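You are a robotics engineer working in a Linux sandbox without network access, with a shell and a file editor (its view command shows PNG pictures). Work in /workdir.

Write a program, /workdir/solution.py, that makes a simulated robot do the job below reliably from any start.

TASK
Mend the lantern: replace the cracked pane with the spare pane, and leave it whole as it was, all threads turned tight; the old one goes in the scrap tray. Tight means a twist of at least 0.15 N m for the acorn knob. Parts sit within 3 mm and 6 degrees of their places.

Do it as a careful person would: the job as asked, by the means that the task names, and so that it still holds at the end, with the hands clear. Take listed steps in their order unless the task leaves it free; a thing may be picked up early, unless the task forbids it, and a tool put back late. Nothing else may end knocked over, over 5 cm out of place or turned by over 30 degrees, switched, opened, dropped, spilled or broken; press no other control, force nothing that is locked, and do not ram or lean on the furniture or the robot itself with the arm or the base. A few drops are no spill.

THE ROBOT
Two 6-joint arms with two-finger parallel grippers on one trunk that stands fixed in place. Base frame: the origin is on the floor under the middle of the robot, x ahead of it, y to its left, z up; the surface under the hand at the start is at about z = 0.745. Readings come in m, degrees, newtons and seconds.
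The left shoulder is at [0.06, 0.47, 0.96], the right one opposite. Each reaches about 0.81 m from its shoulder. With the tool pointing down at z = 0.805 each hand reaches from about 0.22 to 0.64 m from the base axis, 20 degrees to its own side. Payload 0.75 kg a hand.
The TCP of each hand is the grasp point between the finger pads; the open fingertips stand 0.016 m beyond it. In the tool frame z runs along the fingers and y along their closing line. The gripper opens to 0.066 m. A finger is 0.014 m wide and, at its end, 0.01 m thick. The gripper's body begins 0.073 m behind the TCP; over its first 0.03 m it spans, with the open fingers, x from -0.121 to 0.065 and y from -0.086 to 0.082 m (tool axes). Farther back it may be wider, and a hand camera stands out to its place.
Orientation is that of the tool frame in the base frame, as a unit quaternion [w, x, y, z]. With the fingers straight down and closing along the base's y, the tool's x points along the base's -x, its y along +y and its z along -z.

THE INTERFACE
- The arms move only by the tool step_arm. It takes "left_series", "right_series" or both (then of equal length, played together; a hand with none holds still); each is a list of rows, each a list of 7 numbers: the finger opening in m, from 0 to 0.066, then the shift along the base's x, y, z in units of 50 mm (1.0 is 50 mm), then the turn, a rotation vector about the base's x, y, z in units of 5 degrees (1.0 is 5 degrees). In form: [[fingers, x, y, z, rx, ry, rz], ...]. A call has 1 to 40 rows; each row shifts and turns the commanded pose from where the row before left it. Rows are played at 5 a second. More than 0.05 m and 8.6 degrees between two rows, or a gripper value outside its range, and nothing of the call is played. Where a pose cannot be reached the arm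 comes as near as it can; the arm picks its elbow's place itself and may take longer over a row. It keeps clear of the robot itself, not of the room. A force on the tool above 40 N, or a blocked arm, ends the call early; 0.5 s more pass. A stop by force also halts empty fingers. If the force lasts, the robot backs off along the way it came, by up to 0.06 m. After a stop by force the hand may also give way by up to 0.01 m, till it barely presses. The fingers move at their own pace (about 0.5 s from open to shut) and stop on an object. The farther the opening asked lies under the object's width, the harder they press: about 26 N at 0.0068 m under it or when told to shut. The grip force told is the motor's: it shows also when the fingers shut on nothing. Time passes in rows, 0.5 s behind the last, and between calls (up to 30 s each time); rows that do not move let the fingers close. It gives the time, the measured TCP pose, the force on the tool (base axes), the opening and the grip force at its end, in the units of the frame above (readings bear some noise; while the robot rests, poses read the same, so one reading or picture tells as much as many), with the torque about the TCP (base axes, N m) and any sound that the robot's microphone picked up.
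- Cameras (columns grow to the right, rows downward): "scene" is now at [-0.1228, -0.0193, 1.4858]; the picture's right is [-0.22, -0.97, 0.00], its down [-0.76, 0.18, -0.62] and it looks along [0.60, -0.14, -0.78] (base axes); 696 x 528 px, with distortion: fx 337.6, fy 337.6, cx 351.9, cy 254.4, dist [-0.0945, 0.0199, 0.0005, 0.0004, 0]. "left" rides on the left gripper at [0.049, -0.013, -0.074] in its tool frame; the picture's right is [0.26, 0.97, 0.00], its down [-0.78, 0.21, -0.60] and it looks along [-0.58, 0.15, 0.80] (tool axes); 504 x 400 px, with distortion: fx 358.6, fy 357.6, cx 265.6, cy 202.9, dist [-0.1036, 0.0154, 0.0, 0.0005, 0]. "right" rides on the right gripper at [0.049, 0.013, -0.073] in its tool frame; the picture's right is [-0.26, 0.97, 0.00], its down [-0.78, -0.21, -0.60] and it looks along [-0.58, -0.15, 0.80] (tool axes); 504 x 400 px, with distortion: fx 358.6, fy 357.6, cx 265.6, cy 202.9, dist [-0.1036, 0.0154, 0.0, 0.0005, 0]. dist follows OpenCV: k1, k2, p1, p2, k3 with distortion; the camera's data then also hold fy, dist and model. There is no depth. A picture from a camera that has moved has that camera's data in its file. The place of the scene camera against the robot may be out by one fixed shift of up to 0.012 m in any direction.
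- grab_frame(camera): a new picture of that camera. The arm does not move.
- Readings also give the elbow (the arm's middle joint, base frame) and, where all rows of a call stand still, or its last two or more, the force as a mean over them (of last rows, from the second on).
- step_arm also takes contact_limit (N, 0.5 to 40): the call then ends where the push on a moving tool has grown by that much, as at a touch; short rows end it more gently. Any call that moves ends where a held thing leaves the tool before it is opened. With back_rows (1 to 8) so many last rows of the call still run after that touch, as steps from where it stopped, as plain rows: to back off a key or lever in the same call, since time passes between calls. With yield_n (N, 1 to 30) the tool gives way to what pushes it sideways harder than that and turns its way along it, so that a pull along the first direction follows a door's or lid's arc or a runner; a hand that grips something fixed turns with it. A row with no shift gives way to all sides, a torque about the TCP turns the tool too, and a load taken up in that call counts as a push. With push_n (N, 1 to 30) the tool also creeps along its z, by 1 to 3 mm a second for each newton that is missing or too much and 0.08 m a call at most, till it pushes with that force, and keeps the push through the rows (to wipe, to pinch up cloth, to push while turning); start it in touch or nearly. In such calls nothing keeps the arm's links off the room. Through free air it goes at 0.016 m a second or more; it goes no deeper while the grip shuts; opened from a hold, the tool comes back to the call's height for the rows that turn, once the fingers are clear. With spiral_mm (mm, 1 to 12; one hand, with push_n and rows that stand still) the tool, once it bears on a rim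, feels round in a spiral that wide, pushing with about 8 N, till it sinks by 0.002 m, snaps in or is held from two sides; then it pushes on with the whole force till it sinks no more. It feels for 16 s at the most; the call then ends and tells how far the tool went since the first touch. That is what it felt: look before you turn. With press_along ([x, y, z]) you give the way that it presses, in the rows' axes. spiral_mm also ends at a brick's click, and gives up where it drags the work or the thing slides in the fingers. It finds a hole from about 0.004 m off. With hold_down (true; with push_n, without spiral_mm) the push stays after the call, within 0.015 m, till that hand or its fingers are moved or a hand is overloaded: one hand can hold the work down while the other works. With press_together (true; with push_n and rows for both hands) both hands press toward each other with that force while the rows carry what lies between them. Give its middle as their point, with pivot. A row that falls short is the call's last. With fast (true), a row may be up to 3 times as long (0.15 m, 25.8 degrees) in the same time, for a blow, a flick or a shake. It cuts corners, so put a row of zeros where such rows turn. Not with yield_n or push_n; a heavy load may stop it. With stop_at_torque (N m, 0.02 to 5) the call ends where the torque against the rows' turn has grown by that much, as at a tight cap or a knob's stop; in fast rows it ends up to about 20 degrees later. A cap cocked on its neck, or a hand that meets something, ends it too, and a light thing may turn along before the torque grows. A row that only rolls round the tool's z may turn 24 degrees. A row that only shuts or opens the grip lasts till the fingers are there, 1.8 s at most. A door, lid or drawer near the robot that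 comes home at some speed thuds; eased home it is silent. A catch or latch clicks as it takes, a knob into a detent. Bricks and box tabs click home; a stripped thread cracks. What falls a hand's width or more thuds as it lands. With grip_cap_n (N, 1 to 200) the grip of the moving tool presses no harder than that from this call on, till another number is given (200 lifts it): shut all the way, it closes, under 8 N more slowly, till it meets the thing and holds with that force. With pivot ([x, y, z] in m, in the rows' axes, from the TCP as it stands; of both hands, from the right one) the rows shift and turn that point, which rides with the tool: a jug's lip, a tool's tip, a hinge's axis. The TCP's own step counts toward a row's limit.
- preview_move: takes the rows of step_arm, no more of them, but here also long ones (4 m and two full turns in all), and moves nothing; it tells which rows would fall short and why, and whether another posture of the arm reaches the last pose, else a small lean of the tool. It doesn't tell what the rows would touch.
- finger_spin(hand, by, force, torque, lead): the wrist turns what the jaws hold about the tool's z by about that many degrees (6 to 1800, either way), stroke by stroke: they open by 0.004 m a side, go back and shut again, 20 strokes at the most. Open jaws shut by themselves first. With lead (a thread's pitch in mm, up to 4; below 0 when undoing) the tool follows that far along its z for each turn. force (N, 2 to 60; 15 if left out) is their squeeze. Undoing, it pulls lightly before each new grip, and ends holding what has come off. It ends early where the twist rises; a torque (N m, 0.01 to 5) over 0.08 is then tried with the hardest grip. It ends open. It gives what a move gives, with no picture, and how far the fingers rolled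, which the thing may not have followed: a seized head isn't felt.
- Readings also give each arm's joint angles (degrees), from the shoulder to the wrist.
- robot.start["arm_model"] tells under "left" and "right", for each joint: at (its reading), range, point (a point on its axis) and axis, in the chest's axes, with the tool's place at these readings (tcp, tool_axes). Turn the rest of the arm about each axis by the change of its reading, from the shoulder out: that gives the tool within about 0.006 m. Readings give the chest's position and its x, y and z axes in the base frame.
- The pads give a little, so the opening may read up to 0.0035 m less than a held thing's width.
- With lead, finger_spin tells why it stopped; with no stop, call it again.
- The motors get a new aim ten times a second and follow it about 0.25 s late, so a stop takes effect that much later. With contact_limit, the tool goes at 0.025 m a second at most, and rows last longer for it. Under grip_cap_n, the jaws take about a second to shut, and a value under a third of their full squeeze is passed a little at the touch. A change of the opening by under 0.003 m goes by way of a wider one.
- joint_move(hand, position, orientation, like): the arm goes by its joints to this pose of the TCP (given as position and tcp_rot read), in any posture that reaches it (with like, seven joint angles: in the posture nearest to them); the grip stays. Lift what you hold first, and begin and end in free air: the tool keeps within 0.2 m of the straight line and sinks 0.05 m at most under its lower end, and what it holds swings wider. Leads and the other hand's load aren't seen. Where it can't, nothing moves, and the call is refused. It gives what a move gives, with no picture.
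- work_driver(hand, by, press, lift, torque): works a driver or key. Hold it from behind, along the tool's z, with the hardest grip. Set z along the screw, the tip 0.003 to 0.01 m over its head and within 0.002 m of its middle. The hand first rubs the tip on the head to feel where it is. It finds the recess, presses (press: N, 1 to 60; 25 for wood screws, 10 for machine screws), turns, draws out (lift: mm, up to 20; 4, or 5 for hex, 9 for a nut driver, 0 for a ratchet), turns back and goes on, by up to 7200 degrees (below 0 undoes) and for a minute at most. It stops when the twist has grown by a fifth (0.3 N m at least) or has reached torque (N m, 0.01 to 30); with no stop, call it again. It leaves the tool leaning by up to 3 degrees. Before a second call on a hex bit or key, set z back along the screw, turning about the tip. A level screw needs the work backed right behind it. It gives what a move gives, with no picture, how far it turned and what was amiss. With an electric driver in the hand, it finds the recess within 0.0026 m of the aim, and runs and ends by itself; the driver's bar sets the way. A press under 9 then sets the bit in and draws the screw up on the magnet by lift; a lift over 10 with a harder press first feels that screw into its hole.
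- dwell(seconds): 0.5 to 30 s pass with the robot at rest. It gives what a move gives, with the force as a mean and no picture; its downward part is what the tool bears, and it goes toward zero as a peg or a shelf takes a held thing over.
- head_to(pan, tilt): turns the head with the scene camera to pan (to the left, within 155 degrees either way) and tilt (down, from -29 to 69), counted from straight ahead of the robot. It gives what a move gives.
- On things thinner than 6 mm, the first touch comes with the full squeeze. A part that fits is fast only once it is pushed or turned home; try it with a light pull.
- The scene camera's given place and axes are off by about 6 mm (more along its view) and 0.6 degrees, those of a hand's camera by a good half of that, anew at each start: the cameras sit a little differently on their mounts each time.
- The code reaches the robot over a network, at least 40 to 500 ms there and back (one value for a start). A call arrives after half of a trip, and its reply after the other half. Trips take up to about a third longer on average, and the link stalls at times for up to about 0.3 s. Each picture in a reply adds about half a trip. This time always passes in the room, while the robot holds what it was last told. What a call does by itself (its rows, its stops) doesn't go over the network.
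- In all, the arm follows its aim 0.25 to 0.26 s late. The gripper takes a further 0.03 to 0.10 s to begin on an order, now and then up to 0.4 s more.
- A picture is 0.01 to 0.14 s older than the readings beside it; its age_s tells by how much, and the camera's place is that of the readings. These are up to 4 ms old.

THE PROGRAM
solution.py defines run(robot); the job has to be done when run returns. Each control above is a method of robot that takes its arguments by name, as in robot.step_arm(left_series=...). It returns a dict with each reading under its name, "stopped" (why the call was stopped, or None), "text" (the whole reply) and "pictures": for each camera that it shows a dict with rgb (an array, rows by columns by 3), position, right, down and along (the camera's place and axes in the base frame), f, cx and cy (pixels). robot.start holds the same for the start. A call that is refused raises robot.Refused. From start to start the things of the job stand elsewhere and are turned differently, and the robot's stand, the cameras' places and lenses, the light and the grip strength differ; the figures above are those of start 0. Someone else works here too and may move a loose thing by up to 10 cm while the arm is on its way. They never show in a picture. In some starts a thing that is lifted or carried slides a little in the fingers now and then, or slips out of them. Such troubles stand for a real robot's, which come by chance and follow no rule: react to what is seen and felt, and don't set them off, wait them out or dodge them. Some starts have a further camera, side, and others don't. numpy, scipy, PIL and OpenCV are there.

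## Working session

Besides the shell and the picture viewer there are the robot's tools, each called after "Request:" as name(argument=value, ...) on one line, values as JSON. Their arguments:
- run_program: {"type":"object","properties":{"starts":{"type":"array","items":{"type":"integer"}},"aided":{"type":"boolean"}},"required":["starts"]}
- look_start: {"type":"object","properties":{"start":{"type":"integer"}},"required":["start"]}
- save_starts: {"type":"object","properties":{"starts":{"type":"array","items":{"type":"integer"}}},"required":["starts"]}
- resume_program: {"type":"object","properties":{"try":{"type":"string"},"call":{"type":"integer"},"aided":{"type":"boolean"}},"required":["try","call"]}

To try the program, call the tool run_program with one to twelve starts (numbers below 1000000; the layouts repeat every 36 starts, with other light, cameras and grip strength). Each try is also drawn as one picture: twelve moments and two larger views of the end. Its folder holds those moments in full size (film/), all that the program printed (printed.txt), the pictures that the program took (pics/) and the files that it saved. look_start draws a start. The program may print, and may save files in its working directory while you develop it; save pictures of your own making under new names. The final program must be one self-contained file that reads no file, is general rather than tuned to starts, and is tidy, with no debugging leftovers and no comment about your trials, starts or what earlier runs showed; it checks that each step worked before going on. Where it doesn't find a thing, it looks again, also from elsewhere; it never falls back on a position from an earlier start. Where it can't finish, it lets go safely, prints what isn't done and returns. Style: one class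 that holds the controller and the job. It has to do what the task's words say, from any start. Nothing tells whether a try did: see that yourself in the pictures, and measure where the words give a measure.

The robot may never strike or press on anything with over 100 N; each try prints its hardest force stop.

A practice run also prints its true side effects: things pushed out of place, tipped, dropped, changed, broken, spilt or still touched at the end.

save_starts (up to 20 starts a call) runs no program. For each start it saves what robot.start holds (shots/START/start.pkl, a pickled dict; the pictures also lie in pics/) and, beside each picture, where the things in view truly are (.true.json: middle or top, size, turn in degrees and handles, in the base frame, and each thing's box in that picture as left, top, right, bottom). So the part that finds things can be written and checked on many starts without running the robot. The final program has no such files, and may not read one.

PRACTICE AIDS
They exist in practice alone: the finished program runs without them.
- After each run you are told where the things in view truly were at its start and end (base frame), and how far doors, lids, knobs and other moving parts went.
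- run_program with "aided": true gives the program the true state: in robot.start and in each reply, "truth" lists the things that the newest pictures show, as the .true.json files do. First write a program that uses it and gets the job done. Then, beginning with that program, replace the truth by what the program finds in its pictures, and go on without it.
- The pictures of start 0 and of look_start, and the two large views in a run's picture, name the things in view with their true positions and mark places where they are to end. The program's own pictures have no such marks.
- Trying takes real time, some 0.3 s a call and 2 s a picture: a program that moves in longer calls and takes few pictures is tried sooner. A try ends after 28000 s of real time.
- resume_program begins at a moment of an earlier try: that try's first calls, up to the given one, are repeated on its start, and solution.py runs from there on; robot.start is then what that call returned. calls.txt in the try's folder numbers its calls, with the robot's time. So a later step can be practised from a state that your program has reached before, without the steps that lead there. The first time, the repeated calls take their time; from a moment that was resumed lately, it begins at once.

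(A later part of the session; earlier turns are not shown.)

```bash
cd /workdir; cat dev/top.py
```

```text
import itertools
from types import SimpleNamespace

import cv2
import numpy as np
from scipy.ndimage import gaussian_filter1d
from scipy.optimize import least_squares
from scipy.spatial import ConvexHull
from scipy.spatial.transform import Rotation

HANDS = ("left", "right")
OPEN = 0.066
BOARD_Z = 0.754
CLEAR_Z = {None: 0.99, "knob": 0.995, "lantern": 0.96, "roof": 1.015, "pane": 1.03}
UP = np.array([0.0, 0.0, 1.0])
MM_DEG = np.r_[[0.001] * 3, [np.pi / 180] * 3]
JOINTS = [0, 1, 3, 4, 5, 6]
LIMIT_MARGINS = np.radians([[3, -3], [3, -3], [3, -3], [3, -3], [114, -3], [3, -3]])
WRIST = 0.2
FULL_STRETCH = 0.598
EASY_STRETCH = 0.587
SLACK = np.radians([0.15, 0.7, 0.25, 0.2, 0.2, 0.2])
SAG = np.array([0, 0.041, 0.023, 0.05, 0.025, 0])
STIFFNESS = np.array([43, 265, 227, 10.4, 37, 10.4])
BETWEEN_FINGERS, PAST_PANE = (0, -0.15, 1), (-0.4, -0.33, 1)
HAND_BALLS = np.array([[0, -0.06, -0.095, 0.028], [0, 0.06, -0.095, 0.028], [0, 0, -0.1, 0.035], [0, 0, -0.16, 0.04], [-0.05, 0, -0.11, 0.025],
                       [-0.095, 0, -0.12, 0.03], [0.049, 0, -0.085, 0.02], [0, -0.035, -0.045, 0.022], [0, 0.035, -0.045, 0.022]])

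DOT_RADII = np.array([27.13, 31.98, 35.19, 38.23, 40.86, 43.35, 45.82, 47.99, 50.28, 52.44, 54.45, 56.61, 58.50, 60.40, 62.42, 64.21, 66.11]) / 1000
DOT_HEIGHTS = np.array([142.45, 141.67, 140.88, 140.19, 139.55, 138.69, 138.05, 137.21, 136.35, 135.60, 134.55, 133.68, 132.66, 131.46, 130.43, 129.03, 127.70]) / 1000
DOT_ANGLES = 2.4 * np.arange(len(DOT_RADII))
DOTS = np.c_[DOT_RADII * np.cos(DOT_ANGLES), DOT_RADII * np.sin(DOT_ANGLES), DOT_HEIGHTS]


def unit(v):
    return np.asarray(v, float) / np.linalg.norm(v, axis=-1, keepdims=True)


def rot(vector):
    return cv2.Rodrigues(np.array(vector, float))[0]


def rotvec(matrix):
    return Rotation.from_matrix(matrix[:3, :3]).as_rotvec()


def pose(position=(0, 0, 0), axes=None):
    T = np.eye(4)
    T[:3, 3] = position
    if axes is not None:
        T[:3, :3] = axes
    return T


def shift(x=0.0, y=0.0, z=0.0):
    return pose((x, y, z))


def turn(x=0.0, y=0.0, z=0.0):
    return pose(axes=rot(np.radians([x, y, z])))


def inv(T):
    return pose(-T[:3, :3].T @ T[:3, 3], T[:3, :3].T)


def apply(T, points):
    return np.asarray(points, float) @ T[:3, :3].T + T[:3, 3]


def gap(target, T):
    return np.r_[target[:3, 3] - T[:3, 3], rotvec(target[:3, :3] @ T[:3, :3].T)]


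def nudge(T, step):
    return pose(T[:3, 3] + step[:3], rot(step[3:]) @ T[:3, :3])


def heading(v):
    return np.degrees(np.arctan2(v[1], v[0]))


def wrap(degrees):
    return (degrees + 180) % 360 - 180


def square(matrix):
    u, _, vt = np.linalg.svd(np.array(matrix, float))
    return u @ vt


def tool_pose(position, azimuth, lean=0.0, roll=0.0):
    return pose(position) @ turn(z=azimuth) @ turn(x=180) @ turn(y=-lean) @ turn(x=roll)


def forward(arm, q):
    T, axes, points = np.eye(4), [], []
    for axis, point, angle in zip(arm.axes, arm.points, q - arm.at):
        axes.append(T[:3, :3] @ axis)
        points.append(apply(T, point))
        R = rot(axis * angle)
        T = T @ pose(point - R @ point, R)
    T = T @ arm.tool
    return T, np.r_[np.cross(axes, T[:3, 3] - np.array(points)).T, np.transpose(axes)]


def inverse(arm, target, q):
    q = np.array(q, float)
    for _ in range(50):
        T, jacobian = forward(arm, q)
        error = gap(target, T)
        if np.linalg.norm(error) < 1e-6:
            break
        step = np.linalg.solve(jacobian.T @ jacobian + 1e-6 * np.eye(6), jacobian.T @ error)
        q += step * min(1, 0.25 / max(abs(step).max(), 1e-9))
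    return q


def project(view, points):
    p = np.atleast_2d(points)
    depth = np.maximum(p[:, 2], 1e-3)
    x, y = p[:, 0] / depth, p[:, 1] / depth
    k1, k2, p1, p2, k3 = view.dist
    r = x * x + y * y
    c = np.minimum(r, 2.0)
    f = 1 + k1 * c + k2 * c * c + k3 * c ** 3
    return np.c_[x * f + 2 * p1 * x * y + p2 * (r + 2 * x * x), y * f + p1 * (r + 2 * y * y) + 2 * p2 * x * y] * view.focal + view.centre


def rays(view, pixels):
    pixels = np.atleast_2d(pixels)
    ray = np.c_[(pixels - view.centre) / view.focal, np.ones(len(pixels))]
    for _ in range(10):
        ray[:, :2] += (pixels - project(view, ray)) / view.focal
    return ray


def sample(image, xy):
    return cv2.remap(image.astype(np.float32, copy=False), np.clip(xy, -1e4, 1e4).astype(np.float32), None, cv2.INTER_LINEAR, borderMode=cv2.BORDER_REPLICATE)


def outline(view, T, points, tangents):
    pixels = project(view, apply(T, points))
    along = unit(project(view, apply(T, points + 1e-4 * tangents)) - pixels + 1e-12)
    return pixels, np.c_[along[:, 1], -along[:, 0]]


def find_edges(image, pixels, normals, reach):
    steps = np.arange(-reach - 2, reach + 2.01, 0.25)
    profile = sample(image, pixels[:, None] + normals[:, None] * steps[None, :, None])
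    rise, steps = profile[:, 8:] - profile[:, :-8], steps[4:-4]
    peak = rise.argmax(1)
    weight = np.clip(rise - 0.5 * rise.max(1, keepdims=True), 1e-9, None) * (abs(np.arange(len(steps)) - peak[:, None]) <= 5)
    return pixels + normals * (weight @ steps / weight.sum(1))[:, None], rise.max(1)


def red_mask(rgb, ratio=1.7):
    r, g, b = (cv2.GaussianBlur(rgb, (0, 0), 0.8).astype(float) + 3).transpose(2, 0, 1)
    return (r > ratio * g) & (r > (ratio - 0.1) * b) & (r > 45) & (g < (0.5 + 0.5 * ratio) * b + 4)


def white_dots(rgb):
    found = []
    for ratio in (1.7, 1.45, 1.28):
        count, labels, stats, _ = cv2.connectedComponentsWithStats((~red_mask(rgb, ratio)).astype(np.uint8), connectivity=4)
        for i in range(1, count):
            x, y, w, h, area = stats[i]
            if not 6 <= area <= 2500 or area < 0.4 * w * h or x == 0 or y == 0 or x + w == rgb.shape[1] or y + h == rgb.shape[0]:
                continue
            x0, y0 = max(x - 4, 0), max(y - 4, 0)
            window = np.s_[y0:y + h + 4, x0:x + w + 4]
            spot, patch = (labels[window] == i), rgb[window].astype(float)
            wide = cv2.dilate(spot.astype(np.uint8), np.ones((3, 3))) > 0
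            ring = (cv2.dilate(spot.astype(np.uint8), np.ones((7, 7))) > 0) & ~wide
            high, low = np.percentile(patch[spot, 1], 80), np.median(patch[ring, 1])
            cut_off = np.percentile(patch[ring, 0], 12) < 0.6 * np.percentile(patch[ring, 0], 65)
            if cut_off or high < 1.5 * low + 1 or np.median(patch[spot, 2]) < 0.6 * np.median(patch[spot, 0]):
                continue
            weight = np.clip((patch[wide, 1] - low) / (high - low) * 2 - 0.6, 0, 1)
            rows, columns = np.nonzero(wide)
            dot = [x0 + weight @ columns / weight.sum(), y0 + weight @ rows / weight.sum(), weight.sum()]
            if all(np.hypot(dot[0] - other[0], dot[1] - other[1]) > 0.7 * max(w, h) for other in found):
                found.append(dot)
    return np.array(found).reshape(-1, 3)


def fit_dots(seen, T, tolerance):
    def pairs(T, limit):
        c = apply(T, DOTS)
        distance = np.linalg.norm((c[:, :2] / c[:, 2:])[:, None] - seen[None], axis=2)
        mine = np.nonzero((distance.min(1) < limit) & (distance.argmin(0)[distance.argmin(1)] == np.arange(len(DOTS))))[0]
        return mine, distance.argmin(1)[mine], distance.min(1)[mine]

    for limit in (4, 2, 1, 1):
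        mine, theirs, _ = pairs(T, limit * tolerance)
        if len(mine) < 5:
            return 0.0, T
        _, r, t = cv2.solvePnP(DOTS[mine], seen[theirs], np.eye(3), None, rotvec(T).reshape(3, 1), T[:3, 3:].copy(), True)
        T = pose(t.ravel(), rot(r.ravel()))
    return (1 - pairs(T, tolerance)[2] / tolerance).sum(), T


def find_roof(view, plausible):
    spots = white_dots(view.rgb)
    if len(spots) < 5:
        return None
    seen = rays(view, spots[:, :2])[:, :2].copy()
    tolerance = 1.0 / view.focal[0]
    apart = np.linalg.norm(DOTS[:, None] - DOTS[None], axis=2)
    triples = [[a, b, c] for a, b, c in itertools.permutations(range(len(DOTS)), 3)
               if max(apart[a, b], apart[a, c]) < 0.045 and np.cross(DOTS[b] - DOTS[a], DOTS[c] - DOTS[a])[2] > 0]
    best = (4.4, None)
    for a in np.argsort(-spots[:, 2])[:6]:
        nearest = np.argsort(np.linalg.norm(seen - seen[a], axis=1))[1:4]
        b, c = min(itertools.permutations(nearest, 2), key=lambda pair: np.linalg.det(seen[list(pair)] - seen[a]))
        for triple in triples:
            _, rs, ts = cv2.solveP3P(DOTS[triple], seen[[a, b, c]], np.eye(3), None, cv2.SOLVEPNP_AP3P)
            for r, t in zip(rs, ts):
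                if np.isfinite(r).all() and np.isfinite(t).all():
                    T = pose(t.ravel(), rot(r.ravel()))
                    if plausible(view.pose @ T):
                        best = max(best, fit_dots(seen, T, tolerance), key=lambda fit: fit[0])
        if best[0] > max(6, 0.8 * min(len(spots), len(DOTS))):
            break
    if best[1] is None or not plausible(view.pose @ best[1]):
        return None
    return best[1]


def track_roof(view, guess, tilt=0.02):
    spots = white_dots(view.rgb)
    centre = apply(inv(view.pose) @ guess, [0, 0, 0.125])
    on_roof = np.linalg.norm(np.cross(unit(rays(view, spots[:, :2])), centre), axis=1) < 0.08
    spots = spots[on_roof & (spots[:, 2] > (0.002 * view.focal[0] / np.linalg.norm(centre)) ** 2), :2]
    if len(spots) < 3:
        return None
    spread = np.array([0.005, 0.005, 0.01, tilt, tilt, 0.3])
    middle = shift(z=0.135)

    def placed(step):
        return nudge(guess @ middle, step) @ inv(middle)

    def misfit(step):
        offsets = spots[:, None] - project(view, apply(inv(view.pose) @ placed(step), DOTS))[None]
        nearest = np.linalg.norm(offsets, axis=2).argmin(1)
        return np.r_[offsets[np.arange(len(spots)), nearest].ravel() / 0.7, step / spread]

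    fits = [least_squares(misfit, np.zeros(6), x_scale=spread, loss="cauchy", f_scale=3, max_nfev=15)]
    for rise, yaw in itertools.product((0, -0.012, 0.012), (0, -0.25, 0.25)):
        rough = least_squares(misfit, np.array([0, 0, rise, 0, 0, yaw]), x_scale=spread, loss="cauchy", f_scale=15, max_nfev=15)
        fits.append(least_squares(misfit, rough.x, x_scale=spread, loss="cauchy", f_scale=2, max_nfev=15))
    fit = min(fits, key=lambda fit: fit.cost)
    good = np.linalg.norm(fit.fun[:-6].reshape(-1, 2), axis=1) < 2.5
    return placed(fit.x) if good.sum() >= max(3, 0.5 * len(spots) + 0.9) and abs(fit.x / spread).max() < 6 else None


def solid(points, colour, weight=1.0):
    points = np.array(points, float) / 1000
    return SimpleNamespace(points=points, planes=np.unique(ConvexHull(points).equations.round(7), axis=0), colour=np.array(colour), weight=weight)


def block(x, y, z, colour, weight=1.0):
    return solid(list(itertools.product(x, y, z)), colour, weight)


def lathe(profile, colour, weight=1.0):
    angles = np.radians(np.arange(0, 360, 10))
    return solid([(r * np.cos(a), r * np.sin(a), z) for r, z in profile for a in angles], colour, weight)


PURPLE, YELLOW, BLUE, GREEN, RED = (0.5, 0.85, 0.35), (0.15, -1.3, 0.6), (-0.7, 0.5, 0.45), (-0.8, -0.5, 0.45), (1.0, -0.1, 0.3)
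MOSS, BARK, BRASS, SLATE, WOOD = (-0.1, -0.35, 0.2), (0.13, -0.1, 0.17), (0.35, -1.2, 0.6), (0.0, 0.0, 0.13), (0.15, -0.3, 0.14)
FRAME = [block(x, y, (14, 108), BARK) for x in ((-45.5, -32.3), (32.3, 45.5)) for y in ((-45.5, -32.3), (32.3, 45.5))]
FRAME += [block((37.3, 40.3), (-35, 35), (14, 106), YELLOW, 0.2), block((-40.3, -37.3), (-35, 35), (14, 106), BLUE, 0.2), block((-35, 35), (37.3, 40.3), (14, 106), GREEN, 0.2)]
FRAME += [lathe([(68, 0), (68, 14)], MOSS, 0.5), lathe([(3.5, 75), (3.5, 157), (2, 169)], BRASS, 0.3)]
PANE = [block((-35, 35), (-1.5, 1.5), (-46, 46), PURPLE)]
RACKED_PANE = [block((-35, 35), (-1.5, 1.5), (-32, 46), PURPLE)]
GLAZED_FRAME = FRAME + [block((-35, 35), (-40.4, -37.4), (14, 106), PURPLE, 0.2)]
SLOT = shift(0, -0.0389, 0.06)
MOUTH = shift(0, -0.0389, 0.108)
ROOF_MIDDLE = (0, 0, 0.135)
ROOF_RIM = 0.108
KNOB_SEAT = 0.158
KNOB_WAIST = 0.02
TIGHT = 0.15
WIDTHS = {"knob": (0.0205, 0.0275), "lantern": (0.0205, 0.0275), "roof": (0.0255, 0.0325), "pane": (0.0008, 0.006)}
KNOB = [lathe([(11.5, 0), (13, 4), (12.5, 14), (11.5, 22), (8, 28), (2, 33)], BRASS)]
ROOF = [lathe([(75, 108), (72, 120), (58, 131), (30, 140), (15, 158)], RED)]
TRAY_HALF = np.array([0.075, 0.0625])
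TRAY = [block((-75, 75), (-62.5, 62.5), (0, 18), SLATE)]


def likeness(rgb, colour):
    light = np.log(np.asarray(rgb, np.float32) + 10)
    return np.exp(-0.5 * ((light[..., 0] - light[..., 1] - colour[0]) ** 2 + (light[..., 2] - light[..., 1] - colour[1]) ** 2) / colour[2] ** 2)


def hidden(eye, points, body):
    height = body.planes[:, :3] @ eye + body.planes[:, 3]
    rate = (points - eye) @ body.planes[:, :3].T
    crossing = -height / np.where(abs(rate) < 1e-12, 1e-12, rate)
    enter, leave = np.where(rate < 0, crossing, 0).max(1), np.where(rate >= 0, crossing, 1).min(1)
    return (np.minimum(leave, 1) - enter) * np.linalg.norm(points - eye, axis=1) > 0.0005


def silhouette(view, solids, T, blockers=()):
    seen = inv(view.pose) @ T
    found = []
    for body in solids:
        corners = apply(seen, body.points)
        flat = (corners[:, :2] / np.maximum(corners[:, 2:], 0.005)).astype(np.float32)
        loop = body.points[cv2.convexHull(flat, returnPoints=False).ravel()]
        sides = np.roll(loop, -1, 0) - loop
        ends = np.cumsum(np.linalg.norm(sides, axis=1))
        marks = np.arange(0.001, ends[-1], min(0.003, ends[-1] / 70))
        side = np.searchsorted(ends, marks)
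        points = loop[side] + sides[side] - unit(sides[side]) * (ends[side] - marks)[:, None]
        found.append(np.c_[points, unit(sides[side]), np.tile([*body.colour, body.weight], (len(marks), 1))])
    found = np.vstack(found)
    local = apply(seen, found[:, :3])
    pixels = project(view, local)
    keep = (local[:, 2] > 0.5 * np.linalg.norm(local, axis=1)) & (pixels > 4).all(1) & (pixels < np.array(view.rgb.shape[1::-1]) - 5).all(1)
    for bodies, placed in ((solids, T), *blockers):
        for body in bodies:
            keep &= ~hidden(apply(inv(placed), view.pose[:3, 3]), apply(inv(placed) @ T, found[:, :3]), body)
    return found[keep]


def scan_edges(view, solids, T, reach, blockers):
    found = silhouette(view, solids, T, blockers)
    if not len(found):
        return np.zeros((0, 6)), *np.zeros((2, 0, 4 * reach + 1)), np.zeros(0)
    seen = inv(view.pose) @ T
    pixels, normals = outline(view, seen, found[:, :3], found[:, 3:6])
    moved = [project(view, apply(seen @ nudge(np.eye(4), step), found[:, :3])) for step in 1e-5 * np.eye(6)]
    slopes = np.einsum("knj,nj->nk", np.array(moved) - pixels, normals) / 1e-5
    line = pixels[:, None] + normals[:, None] * np.arange(-reach - 2.5, reach + 2.6, 0.5)[None, :, None]
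    colours = sum(sample(view.rgb, line + side * normals[:, None, ::-1] * [1, -1]) for side in (-1, 0, 1)) / 3
    rise = np.linalg.norm(colours[:, 7:-3] - colours[:, 3:-7], axis=2)
    contrast = rise / (np.linalg.norm(colours[:, 5:-5], axis=2) + 50)
    like = likeness(colours, found[:, 6:9].T[..., None])
    return slopes, rise, contrast / (contrast + 0.12) * np.sqrt(like[:, :-10]) * np.clip(0.3 + like[:, :-10] - like[:, 10:], 0, 1), found[:, 9]


def fit_solids(views, solids, guess, spread, blockers=(), search=True):
    spread = np.array(spread) * MM_DEG
    dice = np.random.default_rng(0)
    total = np.zeros(6)

    def scan(reach):
        T = guess @ nudge(np.eye(4), total)
        return [np.concatenate(part) for part in zip(*(scan_edges(view, solids, T, reach, blockers) for view in views))]

    for share in (1.0, 0.3) if search else ():
        slopes, _, merit, _ = scan(40)
        if len(slopes) < 10:
            return guess, 0.0
        best = np.zeros(6)
        for scale in share * np.array([1.2, 0.6, 0.3, 0.15]):
            smooth = gaussian_filter1d(merit, max(0.4 * scale * np.median(np.linalg.norm(slopes * spread, axis=1)), 0.7), axis=1)
            tries = best + scale * spread * np.r_[np.zeros((1, 6)), dice.normal(size=(1200, 6))]
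            index = np.clip(np.rint(2 * slopes @ tries.T).astype(int) + 80, 0, 160)
            best = tries[(np.take_along_axis(smooth, index, 1).mean(0) - 0.002 * (((total + tries) / spread) ** 2).sum(1)).argmax()]
        total = total + best
    for reach in (4, 3, 3):
        slopes, rise, merit, weights = scan(reach)
        if len(slopes) < 10:
            return guess, 0.0
        steps = np.arange(-reach, reach + 0.1, 0.5)
        peak = (merit * rise * np.exp(-0.5 * (steps / reach) ** 2)).argmax(1)
        near = abs(steps - steps[peak][:, None]) <= 1.5
        mass = np.clip(rise - 0.6 * (rise * near).max(1, keepdims=True), 1e-9, None) * near
        offsets, merit = mass @ steps / mass.sum(1), (merit * near).max(1)
        step = np.zeros(6)
        for softness in (2, 1, 0.7, 0.5, 0.5):
            trust = weights * np.clip(3 * merit - 0.3, 0, 1) / (1 + ((slopes @ step - offsets) / softness) ** 2)
            step = np.linalg.solve(slopes.T * trust @ slopes + np.diag(spread ** -2), slopes.T * trust @ offsets - total / spread ** 2)
        total = total + step
    return guess @ nudge(np.eye(4), total), np.mean((abs(slopes @ step - offsets) < 1.3) & (merit > 0.2))


def search_solids(views, solids, places, match=None):
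    angles = np.radians(np.arange(0, 360, 15))
    scores = np.zeros(len(places))
    for body, view in itertools.product(solids, views):
        extent, centre = np.ptp(body.points, axis=0), body.points.mean(0)
        spokes = np.insert(np.c_[np.cos(angles), np.sin(angles)], extent.argmin(), 0, axis=1) * extent
        spokes /= (spokes @ body.planes[:, :3].T / -(body.planes[:, :3] @ centre + body.planes[:, 3])).max(1, keepdims=True)
        probes = centre + np.vstack([0.4 * spokes, 0.8 * spokes, 1.3 * spokes])
        image = np.pad(match(view.rgb) if match else likeness(view.rgb, body.colour), 1)
        seen = inv(view.pose) @ places
        pixels = project(view, apply(inv(view.pose), places[:, :3, :3] @ centre + places[:, :3, 3]))
        visible = np.nonzero((pixels > 0).all(1) & (pixels < view.rgb.shape[1::-1]).all(1))[0]
        for first in range(0, len(visible), 5000):
            part = visible[first:first + 5000]
            points = probes @ seen[part, :3, :3].transpose(0, 2, 1) + seen[part, None, :3, 3]
            like = sample(image, project(view, points.reshape(-1, 3)).reshape(len(part), -1, 2) + 1)
            scores[part] += (like[:, :48].mean(1) - like[:, 48:].mean(1)) / len(views) / len(solids)
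    return places[scores.argmax()], scores.max()


def grid(xs, ys, z, yaws):
    places = np.array([[turn(z=yaw) for yaw in yaws]] * (len(xs) * len(ys)))
    places[:, :, :3, 3] = np.array(list(itertools.product(xs, ys, [z])))[:, None]
    return places.reshape(-1, 4, 4)


def shade(rgb):
    grey = rgb.mean(2) + 1
    return grey / np.percentile(np.append(grey[likeness(rgb, WOOD) > 0.7], 150), 85)


def tray_likeness(rgb):
    return likeness(rgb, SLATE) * np.exp(-0.5 * (np.log(shade(rgb) / 0.46) / 0.35) ** 4)


def board_likeness(rgb):
    return likeness(rgb, WOOD) * (shade(rgb) > 0.68)


def nominal_mount(hand):
    s = 1 if hand == "left" else -1
    axes = [[0.2558 * s, 0.9667, 0.0005 * s], [-0.7749, 0.2054 * s, -0.5977], [-0.5779, 0.1527 * s, 0.8017]]
    return pose((0.0487, -0.0128 * s, -0.0732), square(np.transpose(axes)))


FINGER_EDGES = [((14.6, 15.55, -15.8), (8.2, 2.19, 15.2), 0.0, 0.92, 14),
                ((8.2, -0.1, 15.2), (-1.5, -0.1, 15.2), 0.25, 0.8, 6),
                ((-1.5, -0.1, 15.2), (-18.0, 4.54, -30.8), 0.06, 1.0, 16)]


def finger_outline(width, side):
    points, tangents = [], []
    for a, b, first, last, count in FINGER_EDGES:
        a, b = np.array(a) / 1000, np.array(b) / 1000
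        points += [(a + t * (b - a) + [0, width / 2, 0]) * [1, side, 1] for t in np.linspace(first, last, count)]
        tangents += [unit(b - a) * [1, side, 1] * -side] * count
    return np.array(points), np.array(tangents)


def fit_mount(view, hand, width):
    bright = view.rgb.max(2).astype(np.float32)
    soft = np.log(cv2.GaussianBlur(bright, (0, 0), 0.6) + 25)
    mount = nominal_mount(hand)
    shifts = np.stack(np.meshgrid(np.arange(-44, 45), np.arange(-44, 45)), -1).reshape(-1, 1, 2)
    tips = np.array([[0.003, -width / 2, 0.01], [0.003, width / 2, 0.01]])
    wanted = project(view, apply(inv(mount), tips))
    for i, side in enumerate((-1, 1)):
        pixels, normals = outline(view, inv(mount), *finger_outline(width, side))
        outer, inner = (sample(soft, pixels + sign * 2.5 * normals + shifts) for sign in (1, -1))
        wanted[i] += shifts[(np.clip(outer - inner, -0.2, 0.5) - 0.2 * inner).mean(1).argmax(), 0]
    step = np.r_[least_squares(lambda p: (project(view, apply(inv(shift(*p) @ mount), tips)) - wanted).ravel(), np.zeros(3), x_scale=1e-3).x, 0, 0, 0]
    points, tangents = (np.vstack(part) for part in zip(finger_outline(width, -1), finger_outline(width, 1)))
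    for reach in (5, 3, 2):
        pixels, normals = outline(view, inv(nudge(mount, step)), points, tangents)
        edges, strength = find_edges(bright, pixels, normals, reach)

        def misfit(step):
            distance = ((project(view, apply(inv(nudge(mount, step)), points)) - edges) * normals).sum(1)
            return np.r_[distance[strength > 15], step[3:] * 60]

        fit = least_squares(misfit, step, loss="cauchy", f_scale=0.4, x_scale=1e-3)
        step = fit.x
    return nudge(mount, step), (abs(fit.fun[:-3]) < 0.6).sum() / len(points)


def upright(T, pivot, z=BOARD_Z):
    return pose((*apply(T, pivot)[:2], z)) @ turn(z=heading(T[:, 0]))


def level(T, pivot):
    return upright(T, pivot, apply(T, pivot)[2] - pivot[2])


def apart(a, b):
    return np.linalg.norm(a[..., :2, 3] - b[..., :2, 3], axis=-1)


def tilt(T):
    return np.degrees(np.arccos(min(T[2, 2], 1)))


def map_board(views, lantern, tray):
    cells = grid(np.arange(0.15, 0.75, 0.005), np.arange(-0.45, 0.45, 0.005), BOARD_Z, [0])
    points, shape = cells[:, :3, 3], (len(np.unique(cells[:, 0, 3])), -1)
    wood = 0
    for view in views:
        local = apply(inv(view.pose), points)
        pixels = np.where(local[:, 2:] > 0.5 * np.linalg.norm(local, axis=1, keepdims=True), project(view, local), -9)
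        wood = wood + (sample(np.pad(board_likeness(view.rgb), 1), pixels.reshape(*shape, 2) + 1) > 0.5)
    wood = cv2.morphologyEx((wood >= 2).astype(np.uint8), cv2.MORPH_OPEN, np.ones((3, 3)))
    _, labels, stats, _ = cv2.connectedComponentsWithStats(wood, connectivity=4)
    largest = (labels == 1 + stats[1:, cv2.CC_STAT_AREA].argmax()).astype(np.uint8)
    board = cv2.fillConvexPoly(np.zeros_like(wood), cv2.convexHull(cv2.findNonZero(largest)), 1)
    free = (board.ravel() > 0) & ((wood.ravel() > 0) | (apart(cells, lantern) < 0.13)) & (abs(apply(inv(tray), points)[:, :2]) > TRAY_HALF).any(1)
    free = cv2.morphologyEx(free.reshape(shape).astype(np.uint8), cv2.MORPH_CLOSE, np.ones((3, 3)))
    return cells, 0.005 * cv2.distanceTransform(free, cv2.DIST_L2, 5).ravel(), points[cv2.dilate(board, np.ones((13, 13))).ravel() == 0, :2][::7]


def hand_gap(a, b):
    between = np.linalg.norm(apply(a, HAND_BALLS[:, :3])[:, None] - apply(b, HAND_BALLS[:, :3]), axis=2)
    return (between - HAND_BALLS[:, 3] - HAND_BALLS[:, 3:]).min()
```

```bash
cd /workdir; sed -n 1,420p dev/cls.py
```

```text
class Setback(Exception):
    """A step did not work; it is worth a new look and another try."""


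class LanternMender:
    """Drives both arms and their cameras, and mends the lantern with them."""

    def __init__(self, robot):
        self.robot = robot
        self.arms = {}
        chest = pose(robot.start["chest position"], square(np.transpose(robot.start["chest axes"])))
        for hand in HANDS:
            model = robot.start["arm_model"][hand]
            self.arms[hand] = SimpleNamespace(
                at=np.radians(model["at"])[JOINTS], limits=np.radians(model["range"])[JOINTS] + LIMIT_MARGINS,
                points=apply(chest, np.array(model["point"])[JOINTS]), axes=unit(np.array(model["axis"])[JOINTS]) @ chest[:3, :3].T,
                tool=chest @ pose(model["tcp"], square(np.transpose(model["tool_axes"]))),
                offsets=np.zeros(6), base=np.zeros(3), mount=nominal_mount(hand), mount_quality=0.0,
                slack=np.zeros(6), opening=OPEN, load=None, hold=None)
        self.read(robot.start)
        for arm in self.arms.values():
            arm.aim = arm.q
        self.sightings, self.placings, self.board_views, self.drags, self.undone = [], [], [], [], []
        self.lantern = self.home = self.tray = self.spare = self.knob = self.roof = None
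        self.roof_on, self.knob_on, self.spare_racked, self.pane_moved = True, True, True, False
        self.swings = (-50, 25)

    # Moving the arms

    def read(self, reply):
        """Takes the readings of a reply."""
        for hand, arm in self.arms.items():
            w, x, y, z = reply[hand + "_tcp_rot"]
            told = pose(reply[hand + "_position"], Rotation.from_quat([x, y, z, w]).as_matrix())
            arm.q = inverse(arm, told, np.radians(reply[hand + "_joint angles"])[JOINTS])
            arm.width = reply[hand + "_grip_width"]
            arm.force = np.array(reply[hand + "_ft_force"])
            arm.twist = np.array(reply[hand + "_ft_torque"]) @ told[:3, 2]
        return reply

    def where(self, hand, q=None):
        """The calibrated pose of the tool."""
        arm = self.arms[hand]
        return shift(*arm.base) @ forward(arm, (arm.q if q is None else q) + arm.offsets)[0]

    def to_wrist(self, hand, T):
        arm = self.arms[hand]
        return T[:3, 3] - WRIST * T[:3, 2] - arm.base - arm.points[1]

    def stretch(self, hand, T):
        """How far the wrist is from the shoulder with the tool at T."""
        return np.linalg.norm(self.to_wrist(hand, T))

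    def reach(self, hand, places):
        return np.linalg.norm(places[..., :2, 3] - self.arms[hand].points[1][:2], axis=-1)

    def facing(self, hand, point):
        """The azimuth of the tool over a point at which the wrist is not rolled."""
        return heading(self.arms[hand].points[1][:2] - np.asarray(point)[:2])

    def joints_for(self, hand, target, seed):
        arm = self.arms[hand]
        excess = max(self.stretch(hand, target) - FULL_STRETCH, 0) * unit(self.to_wrist(hand, target))
        return inverse(arm, shift(*(-arm.base - excess)) @ target, seed + arm.offsets) - arm.offsets

    def sag(self, hand, q):
        """How far the joints hang under their aim."""
        return SAG * forward(self.arms[hand], q)[1][2]

    def play(self, hand, aims, rest=1, most=8.5, **options):
        """Sends joint aims as rows. Tells whether a torque stop that was asked for ended them."""
        arm = self.arms[hand]
        poses = [forward(arm, q)[0] for q in (arm.aim, *aims)]
        rows = []
        for before, after in zip(poses, poses[1:]):
            step = gap(after, before) / np.r_[[0.05] * 3, [np.radians(5)] * 3]
            parts = int(np.ceil(max(np.linalg.norm(step[:3]) / 0.98, np.linalg.norm(step[3:]) * 5 / most, 1e-3)))
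            rows += [[float(arm.opening), *map(float, step / parts)]] * parts
        rows += [[float(arm.opening), 0, 0, 0, 0, 0, 0]] * rest
        for first in range(0, len(rows), 40):
            reply = self.read(self.robot.step_arm(**{hand + "_series": rows[first:first + 40]}, **options))
            if reply["stopped"] or "out of reach" in reply["text"]:
                arm.aim, arm.slack = arm.q, np.zeros(6)
                if "torque grew" in str(reply["stopped"]):
                    return True
                raise Setback(reply["stopped"] or "the arm fell short of its aim")
        arm.aim = aims[-1] if len(aims) else arm.aim
        return False

    def path(self, hand, targets, speed=0.025, spin=7.0):
        """The joint angles along straight lines through the targets, or None. At a joint's limit the tool leans instead."""
        arm = self.arms[hand]
        here, path = self.where(hand), [arm.q]
        low, high = np.minimum(arm.limits[:, 0], arm.q - 0.01), np.maximum(arm.limits[:, 1], arm.q + 0.01)
        for target in targets:
            step = gap(target, here)
            count = int(np.ceil(max(np.linalg.norm(step[:3]) / speed, np.degrees(np.linalg.norm(step[3:])) / spin, 1e-3)))
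            for i in range(1, count + 1):
                q = self.joints_for(hand, nudge(here, step * i / count), path[-1])
                if (q < low).any() or (q > high).any():
                    T = forward(arm, q)[0]
                    fit = least_squares(lambda q: gap(T, forward(arm, q)[0]) / [0.1, 0.1, 0.1, 5, 5, 5], path[-1], bounds=(low - 1e-6, high + 1e-6))
                    q = fit.x
                    if np.linalg.norm(fit.fun) > 0.1:
                        return None
                if abs(q - path[-1]).max() > 0.8:
                    return None
                path.append(q)
            here = target
        return path

    def can_reach(self, hand, target):
        """Whether the arm can travel to the target with no joint at its limit there."""
        path, limits = self.path(hand, self.route(hand, target)), self.arms[hand].limits
        return path is not None and abs(path[-1][:, None] - limits).min() > 0.005

    def move(self, hand, *targets, **pace):
        """Goes through the targets, leading each joint by its sag and its friction."""
        arm = self.arms[hand]
        path = self.path(hand, targets, **pace)
        if path is None:
            raise Setback("the arm cannot go that way")
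        slack, aims = arm.slack, []
        bias = arm.aim - arm.q - slack - self.sag(hand, arm.q)
        for before, q in zip(path, path[1:]):
            slack = np.clip(slack + q - before, -SLACK, SLACK)
            aims.append(q + slack + self.sag(hand, q) + bias)
        self.play(hand, aims)
        arm.slack = np.clip(path[-1] + slack - arm.q, -SLACK, SLACK)

    def route(self, hand, target, height=None):
        """Up, across and down to the target."""
        height = height or CLEAR_Z[self.arms[hand].load]
        return [shift(z=max(height - T[2, 3], 0)) @ T for T in (self.where(hand), target)] + [target]

    def travel(self, hand, target, height=None, opening=None):
        """Goes to the target over the top of everything. Empty fingers take the opening once they are up."""
        arm, above = self.arms[hand], self.route(hand, target, height)[0]
        if opening is not None and arm.load is None:
            if opening > arm.opening and above[2, 3] > self.where(hand)[2, 3] + 0.02:
                self.move(hand, above)
            arm.opening = opening
        self.move(hand, *self.route(hand, target, height))

    def park(self, hand):
        """Takes the hand out of the way, to its own side."""
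        point = (0.3, 0.33 if hand == "left" else -0.33, 1.04)
        self.travel(hand, tool_pose(point, self.facing(hand, point)), opening=OPEN)

    def sync(self, hand):
        """Gives the arm an aim that is known exactly, a little above where it is."""
        arm = self.arms[hand]
        T = shift(z=0.02) @ forward(arm, arm.q)[0]
        q = inverse(arm, T, arm.q)
        x, y, z, w = Rotation.from_matrix(T[:3, :3]).as_quat()
        self.read(self.robot.joint_move(hand=hand, position=T[:3, 3].tolist(), orientation=[w, x, y, z], like=np.degrees(np.insert(q, 2, 0)).tolist()))
        arm.aim, arm.slack = q, np.zeros(6)

    def spin(self, hand, angle, speed=16.0, **options):
        """Rolls the last joint to an angle."""
        arm = self.arms[hand]
        end = np.r_[arm.aim[:5], np.radians(angle)]
        count = int(np.ceil(np.degrees(abs(end[5] - arm.aim[5])) / speed + 1e-6))
        return self.play(hand, np.linspace(arm.aim, end, count + 1)[1:], most=23, **options)

    def bear(self, hand, force):
        """Aims the soft joints so that the hand presses straight down with this force and no other."""
        arm = self.arms[hand]
        arm.slack = np.zeros(6)
        aim = arm.q + self.sag(hand, arm.q) - force * forward(arm, arm.q)[1][2] / STIFFNESS
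        self.play(hand, np.linspace(arm.aim, aim, 3)[1:], rest=2)

    def touch_down(self, hand, force=5.0):
        """Lets the hand sink till it rests on something."""
        for _ in range(8):
            before = self.where(hand)[2, 3]
            self.bear(hand, force)
            if before - self.where(hand)[2, 3] < 0.0005:
                if self.arms[hand].force[2] > 2.5:
                    break
                force += 2
        self.bear(hand, 0)

    def edge(self, hand, error, weights, lever):
        """One small step against an error, made mostly with the joints that stick least."""
        arm = self.arms[hand]
        jacobian = forward(arm, arm.q + arm.offsets)[1]
        jacobian[:3] += np.cross(jacobian[3:].T, lever).T
        misses = weights @ error
        effort = np.diag(1 / np.radians([5, 0.4, 5, 0.8, 5, 5]))
        step = 0.7 * np.linalg.lstsq(np.r_[weights @ jacobian, effort], np.r_[misses * (abs(misses) > 0.9), np.zeros(6)], rcond=None)[0]
        slack, wanted = np.clip(arm.slack + step * [0, 0.5, 0, 0, 0, 0], -SLACK, SLACK), arm.q + step
        self.play(hand, [arm.aim + step + slack - arm.slack])
        arm.slack = np.clip(wanted + slack - arm.q, -SLACK, SLACK)

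    def align(self, hand, target, hold, limits, tries=12, only_down=False):
        """Brings a frame that rides with the tool to the target, within limits in mm and degrees along the target's heading."""
        weights = np.kron(np.eye(2), turn(z=-heading(target[:, 0]))[:3, :3]) / (np.array(limits) * MM_DEG)[:, None]
        for _ in range(tries):
            tool = self.where(hand)
            here = tool @ inv(hold)
            error = gap(target, here)
            error[2] = min(error[2], 0) if only_down else error[2]
            if abs(weights @ error).max() < 1:
                return
            if np.linalg.norm(error[:3]) > 0.012 or np.linalg.norm(error[3:]) > 0.05:
                self.move(hand, target @ hold)
            else:
                self.edge(hand, error, weights, here[:3, 3] - tool[:3, 3])
            if abs(self.arms[hand].force[2] + 8 * (self.arms[hand].load == "lantern")) > 20:
                self.bear(hand, 0)
                raise Setback("the hand meets something on its way")

    def settle(self, hand, target, across=0.7, height=1.5, angle=0.8, tries=12):
        self.align(hand, target, np.eye(4), [across, across, height, angle, angle, angle], tries)

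    def grip(self, hand, opening, rest=2, **options):
        self.arms[hand].opening = opening
        self.play(hand, [], rest=rest, **options)

    def pinch(self, hand, name, force=200):
        """Shuts the fingers and checks by their width that the part is between them."""
        self.grip(hand, 0.0, grip_cap_n=force)
        if not WIDTHS[name][0] < self.arms[hand].width < WIDTHS[name][1]:
            raise Setback(f"the fingers did not close on the {name}")

    def take(self, hand, name, place):
        """Grips the part that stands at this place, to carry it."""
        self.pinch(hand, name)
        self.arms[hand].load, self.arms[hand].hold = name, inv(place) @ self.where(hand)
        self.roof_on &= name != "roof"
        self.knob_on &= name != "knob"

    def holds(self, hand):
        arm = self.arms[hand]
        return arm.load is not None and arm.width > 0.5 * WIDTHS[arm.load][0]

    def carried(self, hand):
        """The pose of the part in the hand."""
        return self.where(hand) @ inv(self.arms[hand].hold)

    def release(self, hand):
        arm = self.arms[hand]
        arm.load = None
        self.grip(hand, min(arm.width + (0.022 if arm.width > 0.01 else 0.014), OPEN), rest=3)

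    def set_down(self, hand, place):
        """Lowers the part in the hand till it rests at this place, and lets go."""
        self.settle(hand, shift(z=0.004) @ place @ self.arms[hand].hold, 1.7, 2, 1.2, tries=6)
        self.touch_down(hand)
        self.release(hand)

    def back_off(self, hand, height=0.05):
        self.move(hand, shift(z=height) @ self.where(hand), speed=0.015)

    def clearance(self, tool):
        """The least distance of the hand at this pose from the lantern, the spare and what stands round the board."""
        x, y = self.lantern[:2, 3]
        columns = [[x, y, 0.077, 0.135], [x, y, 0.035, 0.17]] if self.roof_on else [[x, y, 0.065, 0.11], [x, y, 0.01, 0.17]]
        if self.spare_racked:
            columns += [[*apply(self.spare, (along, 0, 0))[:2], 0.012, 0.092] for along in (-0.025, 0, 0.025)]
        columns = np.vstack([columns, np.c_[self.beyond, np.tile([0, 0.056], (len(self.beyond), 1))]])
        balls = apply(tool, HAND_BALLS[:, :3])[:, None]
        aside, above = np.linalg.norm(balls[..., :2] - columns[:, :2], axis=2) - columns[:, 2], balls[..., 2] - BOARD_Z - columns[:, 3]
        return (np.hypot(aside.clip(0), above.clip(0)) - HAND_BALLS[:, 3:]).min()

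    def handiest(self, hand, tools):
        """Of several tool poses, the one with room round the hand and an easy posture."""
        def cost(tool):
            q = self.joints_for(hand, tool, self.arms[hand].q)
            cramped = max(0.025 - self.clearance(tool), 0) + max(self.stretch(hand, tool) - 0.575, 0)
            return 30 * cramped + 0.1 * abs(q[5]) + 0.1 * abs(q[3]) + 5 * max(0.5 - q[4], 0) + 5 * max(abs(q[5]) - 2.7, 0) + max(abs(q[3]) - 1.6, 0)

        ranked = sorted(tools, key=cost)
        return next((tool for tool in ranked if self.can_reach(hand, tool)), ranked[0])

    # Looking

    def look(self, camera):
        """A picture with its camera's pose. Open fingers in it calibrate a hand camera's mount."""
        picture = self.robot.grab_frame(camera=camera)["pictures"][camera]
        view = SimpleNamespace(rgb=np.asarray(picture["rgb"]), focal=np.array([picture["f"], picture.get("fy", picture["f"])]),
                               centre=np.array([picture["cx"], picture["cy"]]), dist=np.array(picture.get("dist", np.zeros(5)), float))
        if camera in HANDS:
            arm = self.arms[camera]
            if arm.mount_quality < 0.9 and arm.width > 0.06 and self.home is None:
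                mount, quality = fit_mount(view, camera, arm.width)
                if quality > max(arm.mount_quality, 0.6):
                    arm.mount, arm.mount_quality = mount, quality
            view.hand, view.q = camera, arm.q
            view.pose = self.where(camera) @ arm.mount
        else:
            view.pose = pose(picture["position"], square(np.transpose([picture[key] for key in ("right", "down", "along")])))
        return view

    def viewpoint(self, hand, point, distance, swing, lean, floor):
        """The tool pose from which the hand's camera sees the point; it leans more where the arm is too short."""
        mount, sight = self.arms[hand].mount, PAST_PANE if self.arms[hand].load == "pane" else BETWEEN_FINGERS
        for lean in np.arange(lean, 61, 3):
            T = tool_pose((0, 0, 0), self.facing(hand, point) + swing, lean)
            ray = (T @ mount)[:3, :3] @ unit(sight)
            T[:3, 3] = point - apply(T @ mount, distance * unit(sight))
            T[:3, 3] += max(floor - T[2, 3], 0) / ray[2] * ray
            if self.stretch(hand, T) < EASY_STRETCH:
                break
        return T

    def look_at(self, hand, point, distance, swing=0.0, lean=0.0):
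        """Looks at a point with a hand's camera, from as near the asked side as the arm can."""
        for share in (1.0, 0.75, 0.5, 0.25, 0.0):
            target = self.viewpoint(hand, np.asarray(point), distance, share * swing, share * lean, CLEAR_Z[self.arms[hand].load])
            if self.can_reach(hand, target):
                break
        self.travel(hand, target, opening=OPEN)
        return self.look(hand)

    def find(self, spot, hands):
        """Looks over the board from one place after another till spot finds its thing; None if it never does."""
        for hand in hands:
            side = 1 if hand == "left" else -1
            for x, y, swing in ((0.45, 0.12, 0), (0.45, -0.05, 0), (0.42, 0.25, 30), (0.45, 0.05, -35)):
                found = spot(self.look_at(hand, (x, y * side, BOARD_Z + 0.03), 0.42, swing * side))
                if found is not None:
                    break
            self.park(hand)
            if found is not None:
                return found
        return None

    def spot_roof(self, view):
        roof = find_roof(view, lambda T: tilt(T) < 25 and -0.14 < T[2, 3] - BOARD_Z < 0.08)
        return None if roof is None else view.pose @ roof

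    def see_roof(self, hand, guess):
        """The roof as the hand's camera sees it now, near the guess or anywhere in the picture."""
        view = self.look(hand)
        for looseness in (0.02, 0.07, None):
            roof = track_roof(view, guess, looseness) if looseness else self.spot_roof(view)
            if roof is not None:
                return roof
        raise Setback("the roof is not where it was")

    def spot_frame(self, view):
        near = np.arange(-0.14, 0.141, 0.007)
        places = grid(self.lantern[0, 3] + near, self.lantern[1, 3] + near, BOARD_Z, heading(self.lantern[:, 0]) + np.arange(-45, 46, 9))
        guess, _ = search_solids([view], FRAME[4:7], places)
        frame, quality = fit_solids([view], FRAME, guess, [6, 6, 1, 0.5, 0.5, 6])
        return upright(frame, (0, 0, 0.1)) if quality > 0.5 else None

    def see_frame(self, views, solids=FRAME, blockers=()):
        frame, quality = fit_solids(views, solids, self.lantern, [3, 3, 1, 0.5, 0.5, 3], blockers)
        if quality < 0.45:
            raise Setback("the frame is not where it was")
        return frame

    def spot_tray(self, view):
        places = grid(np.arange(0.22, 0.66, 0.012), np.arange(-0.46, 0.24, 0.012), BOARD_Z, range(0, 180, 15))
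        guess, score = search_solids([view], TRAY, places[apart(places, self.lantern) > 0.11], tray_likeness)
        tray, quality = max((fit_solids([view], TRAY, guess @ turn(z=yaw), [8, 8, 1, 0.3, 0.3, 6]) for yaw in (0, 90)), key=lambda fit: fit[1])
        return upright(tray, (0, 0, 0)) if score > 0.3 and quality > 0.45 else None

    def spot_spare(self, view):
        places = grid(np.arange(0.26, 0.7, 0.008), np.arange(-0.42, 0.28, 0.008), BOARD_Z + 0.046, range(-135, -44, 15))
        guess, score = search_solids([view], RACKED_PANE, places[apart(places, self.lantern) > 0.09])
        spare, quality = fit_solids([view], RACKED_PANE, guess, [8, 8, 1, 2, 1, 6])
        return spare if score > 0.25 and quality > 0.45 else None

    def spot_knob(self, view):
        places = grid(np.arange(0.2, 0.66, 0.004), np.arange(-0.36, 0.4, 0.004), BOARD_Z, [0])
        guess, score = search_solids([view], KNOB, places[apart(places, self.lantern) > 0.085])
        knob, quality = fit_solids([view], KNOB, guess, [3, 3, 1, 1, 1, 0.1])
        return pose(knob[:3, 3]) if score > 0.25 and quality > 0.25 else None

    def find_lantern(self):
        """Finds the lantern by the dots on its roof, or by its frame where the roof is off."""
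        if self.arms["left"].load != "roof":
            fixed = (self.spot_roof(self.look(camera)) for camera in ("scene", "side") if camera in self.robot.start["pictures"])
            roof = None if self.sightings else next((roof for roof in fixed if roof is not None), None)
            roof = self.find(self.spot_roof, HANDS) if roof is None else roof
            if roof is None:
                raise Setback("the roof was not found")
            self.roof_on = apply(roof, ROOF_MIDDLE)[2] > BOARD_Z + 0.09
            if self.roof_on:
                self.lantern = upright(roof, ROOF_MIDDLE)
                return
            self.roof = roof
        frame = self.find(self.spot_frame, HANDS[::-1])
        if frame is None:
            raise Setback("the lantern was not found")
        self.lantern = frame

    def calibrate(self):
        """Fits each arm's joint offsets so that all views of the roof agree. Gives each view's misfit."""
        middle = shift(*ROOF_MIDDLE)

        def placed(x):
            return [shift(*step[:2]) @ T @ turn(z=step[2]) for T, step in zip(self.placings, x[18:].reshape(-1, 3))]

        def misfit(x):
            errors, places, faults = [], placed(x), dict(zip(HANDS, x[:18].reshape(2, 9)))
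            for view, roof, placing in self.sightings:
                arm, fault = self.arms[view.hand], faults[view.hand]
                seen = shift(*fault[6:]) @ forward(arm, view.q + fault[:6])[0] @ arm.mount @ roof
                errors.append(gap(seen @ middle, places[placing] @ middle) / np.r_[[0.0005] * 3, [0.003] * 3])
            return np.r_[np.ravel(errors), 0.7 * x[:18] / spread, x[18:] / np.tile([1, 1, 100], len(places))]

        spread = np.tile(np.r_[np.radians([1, 0.7, 0.7, 2.5, 2.5, 2.5]), [0.003] * 3], 2)
        first = np.concatenate([np.r_[arm.offsets, arm.base] for arm in self.arms.values()] + [np.zeros(3 * len(self.placings))])
        fit = least_squares(misfit, first, x_scale=[1e-3] * 18 + [1e-3, 1e-3, 0.1] * len(self.placings), loss="soft_l1", f_scale=2, max_nfev=25)
        misfits = abs(fit.fun[:6 * len(self.sightings)]).reshape(-1, 6).max(1)
        for arm, fault in zip(self.arms.values(), fit.x[:18].reshape(2, 9)):
            arm.offsets, arm.base = fault[:6], fault[6:]
        self.placings = placed(fit.x)
        return misfits

    def study_lantern(self, viewpoints):
        """Looks at the roof from several sides with both hands, and calibrates the arms on it."""
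        earlier = len(self.sightings)
        self.placings.append(self.lantern)
        for hand in HANDS:
```

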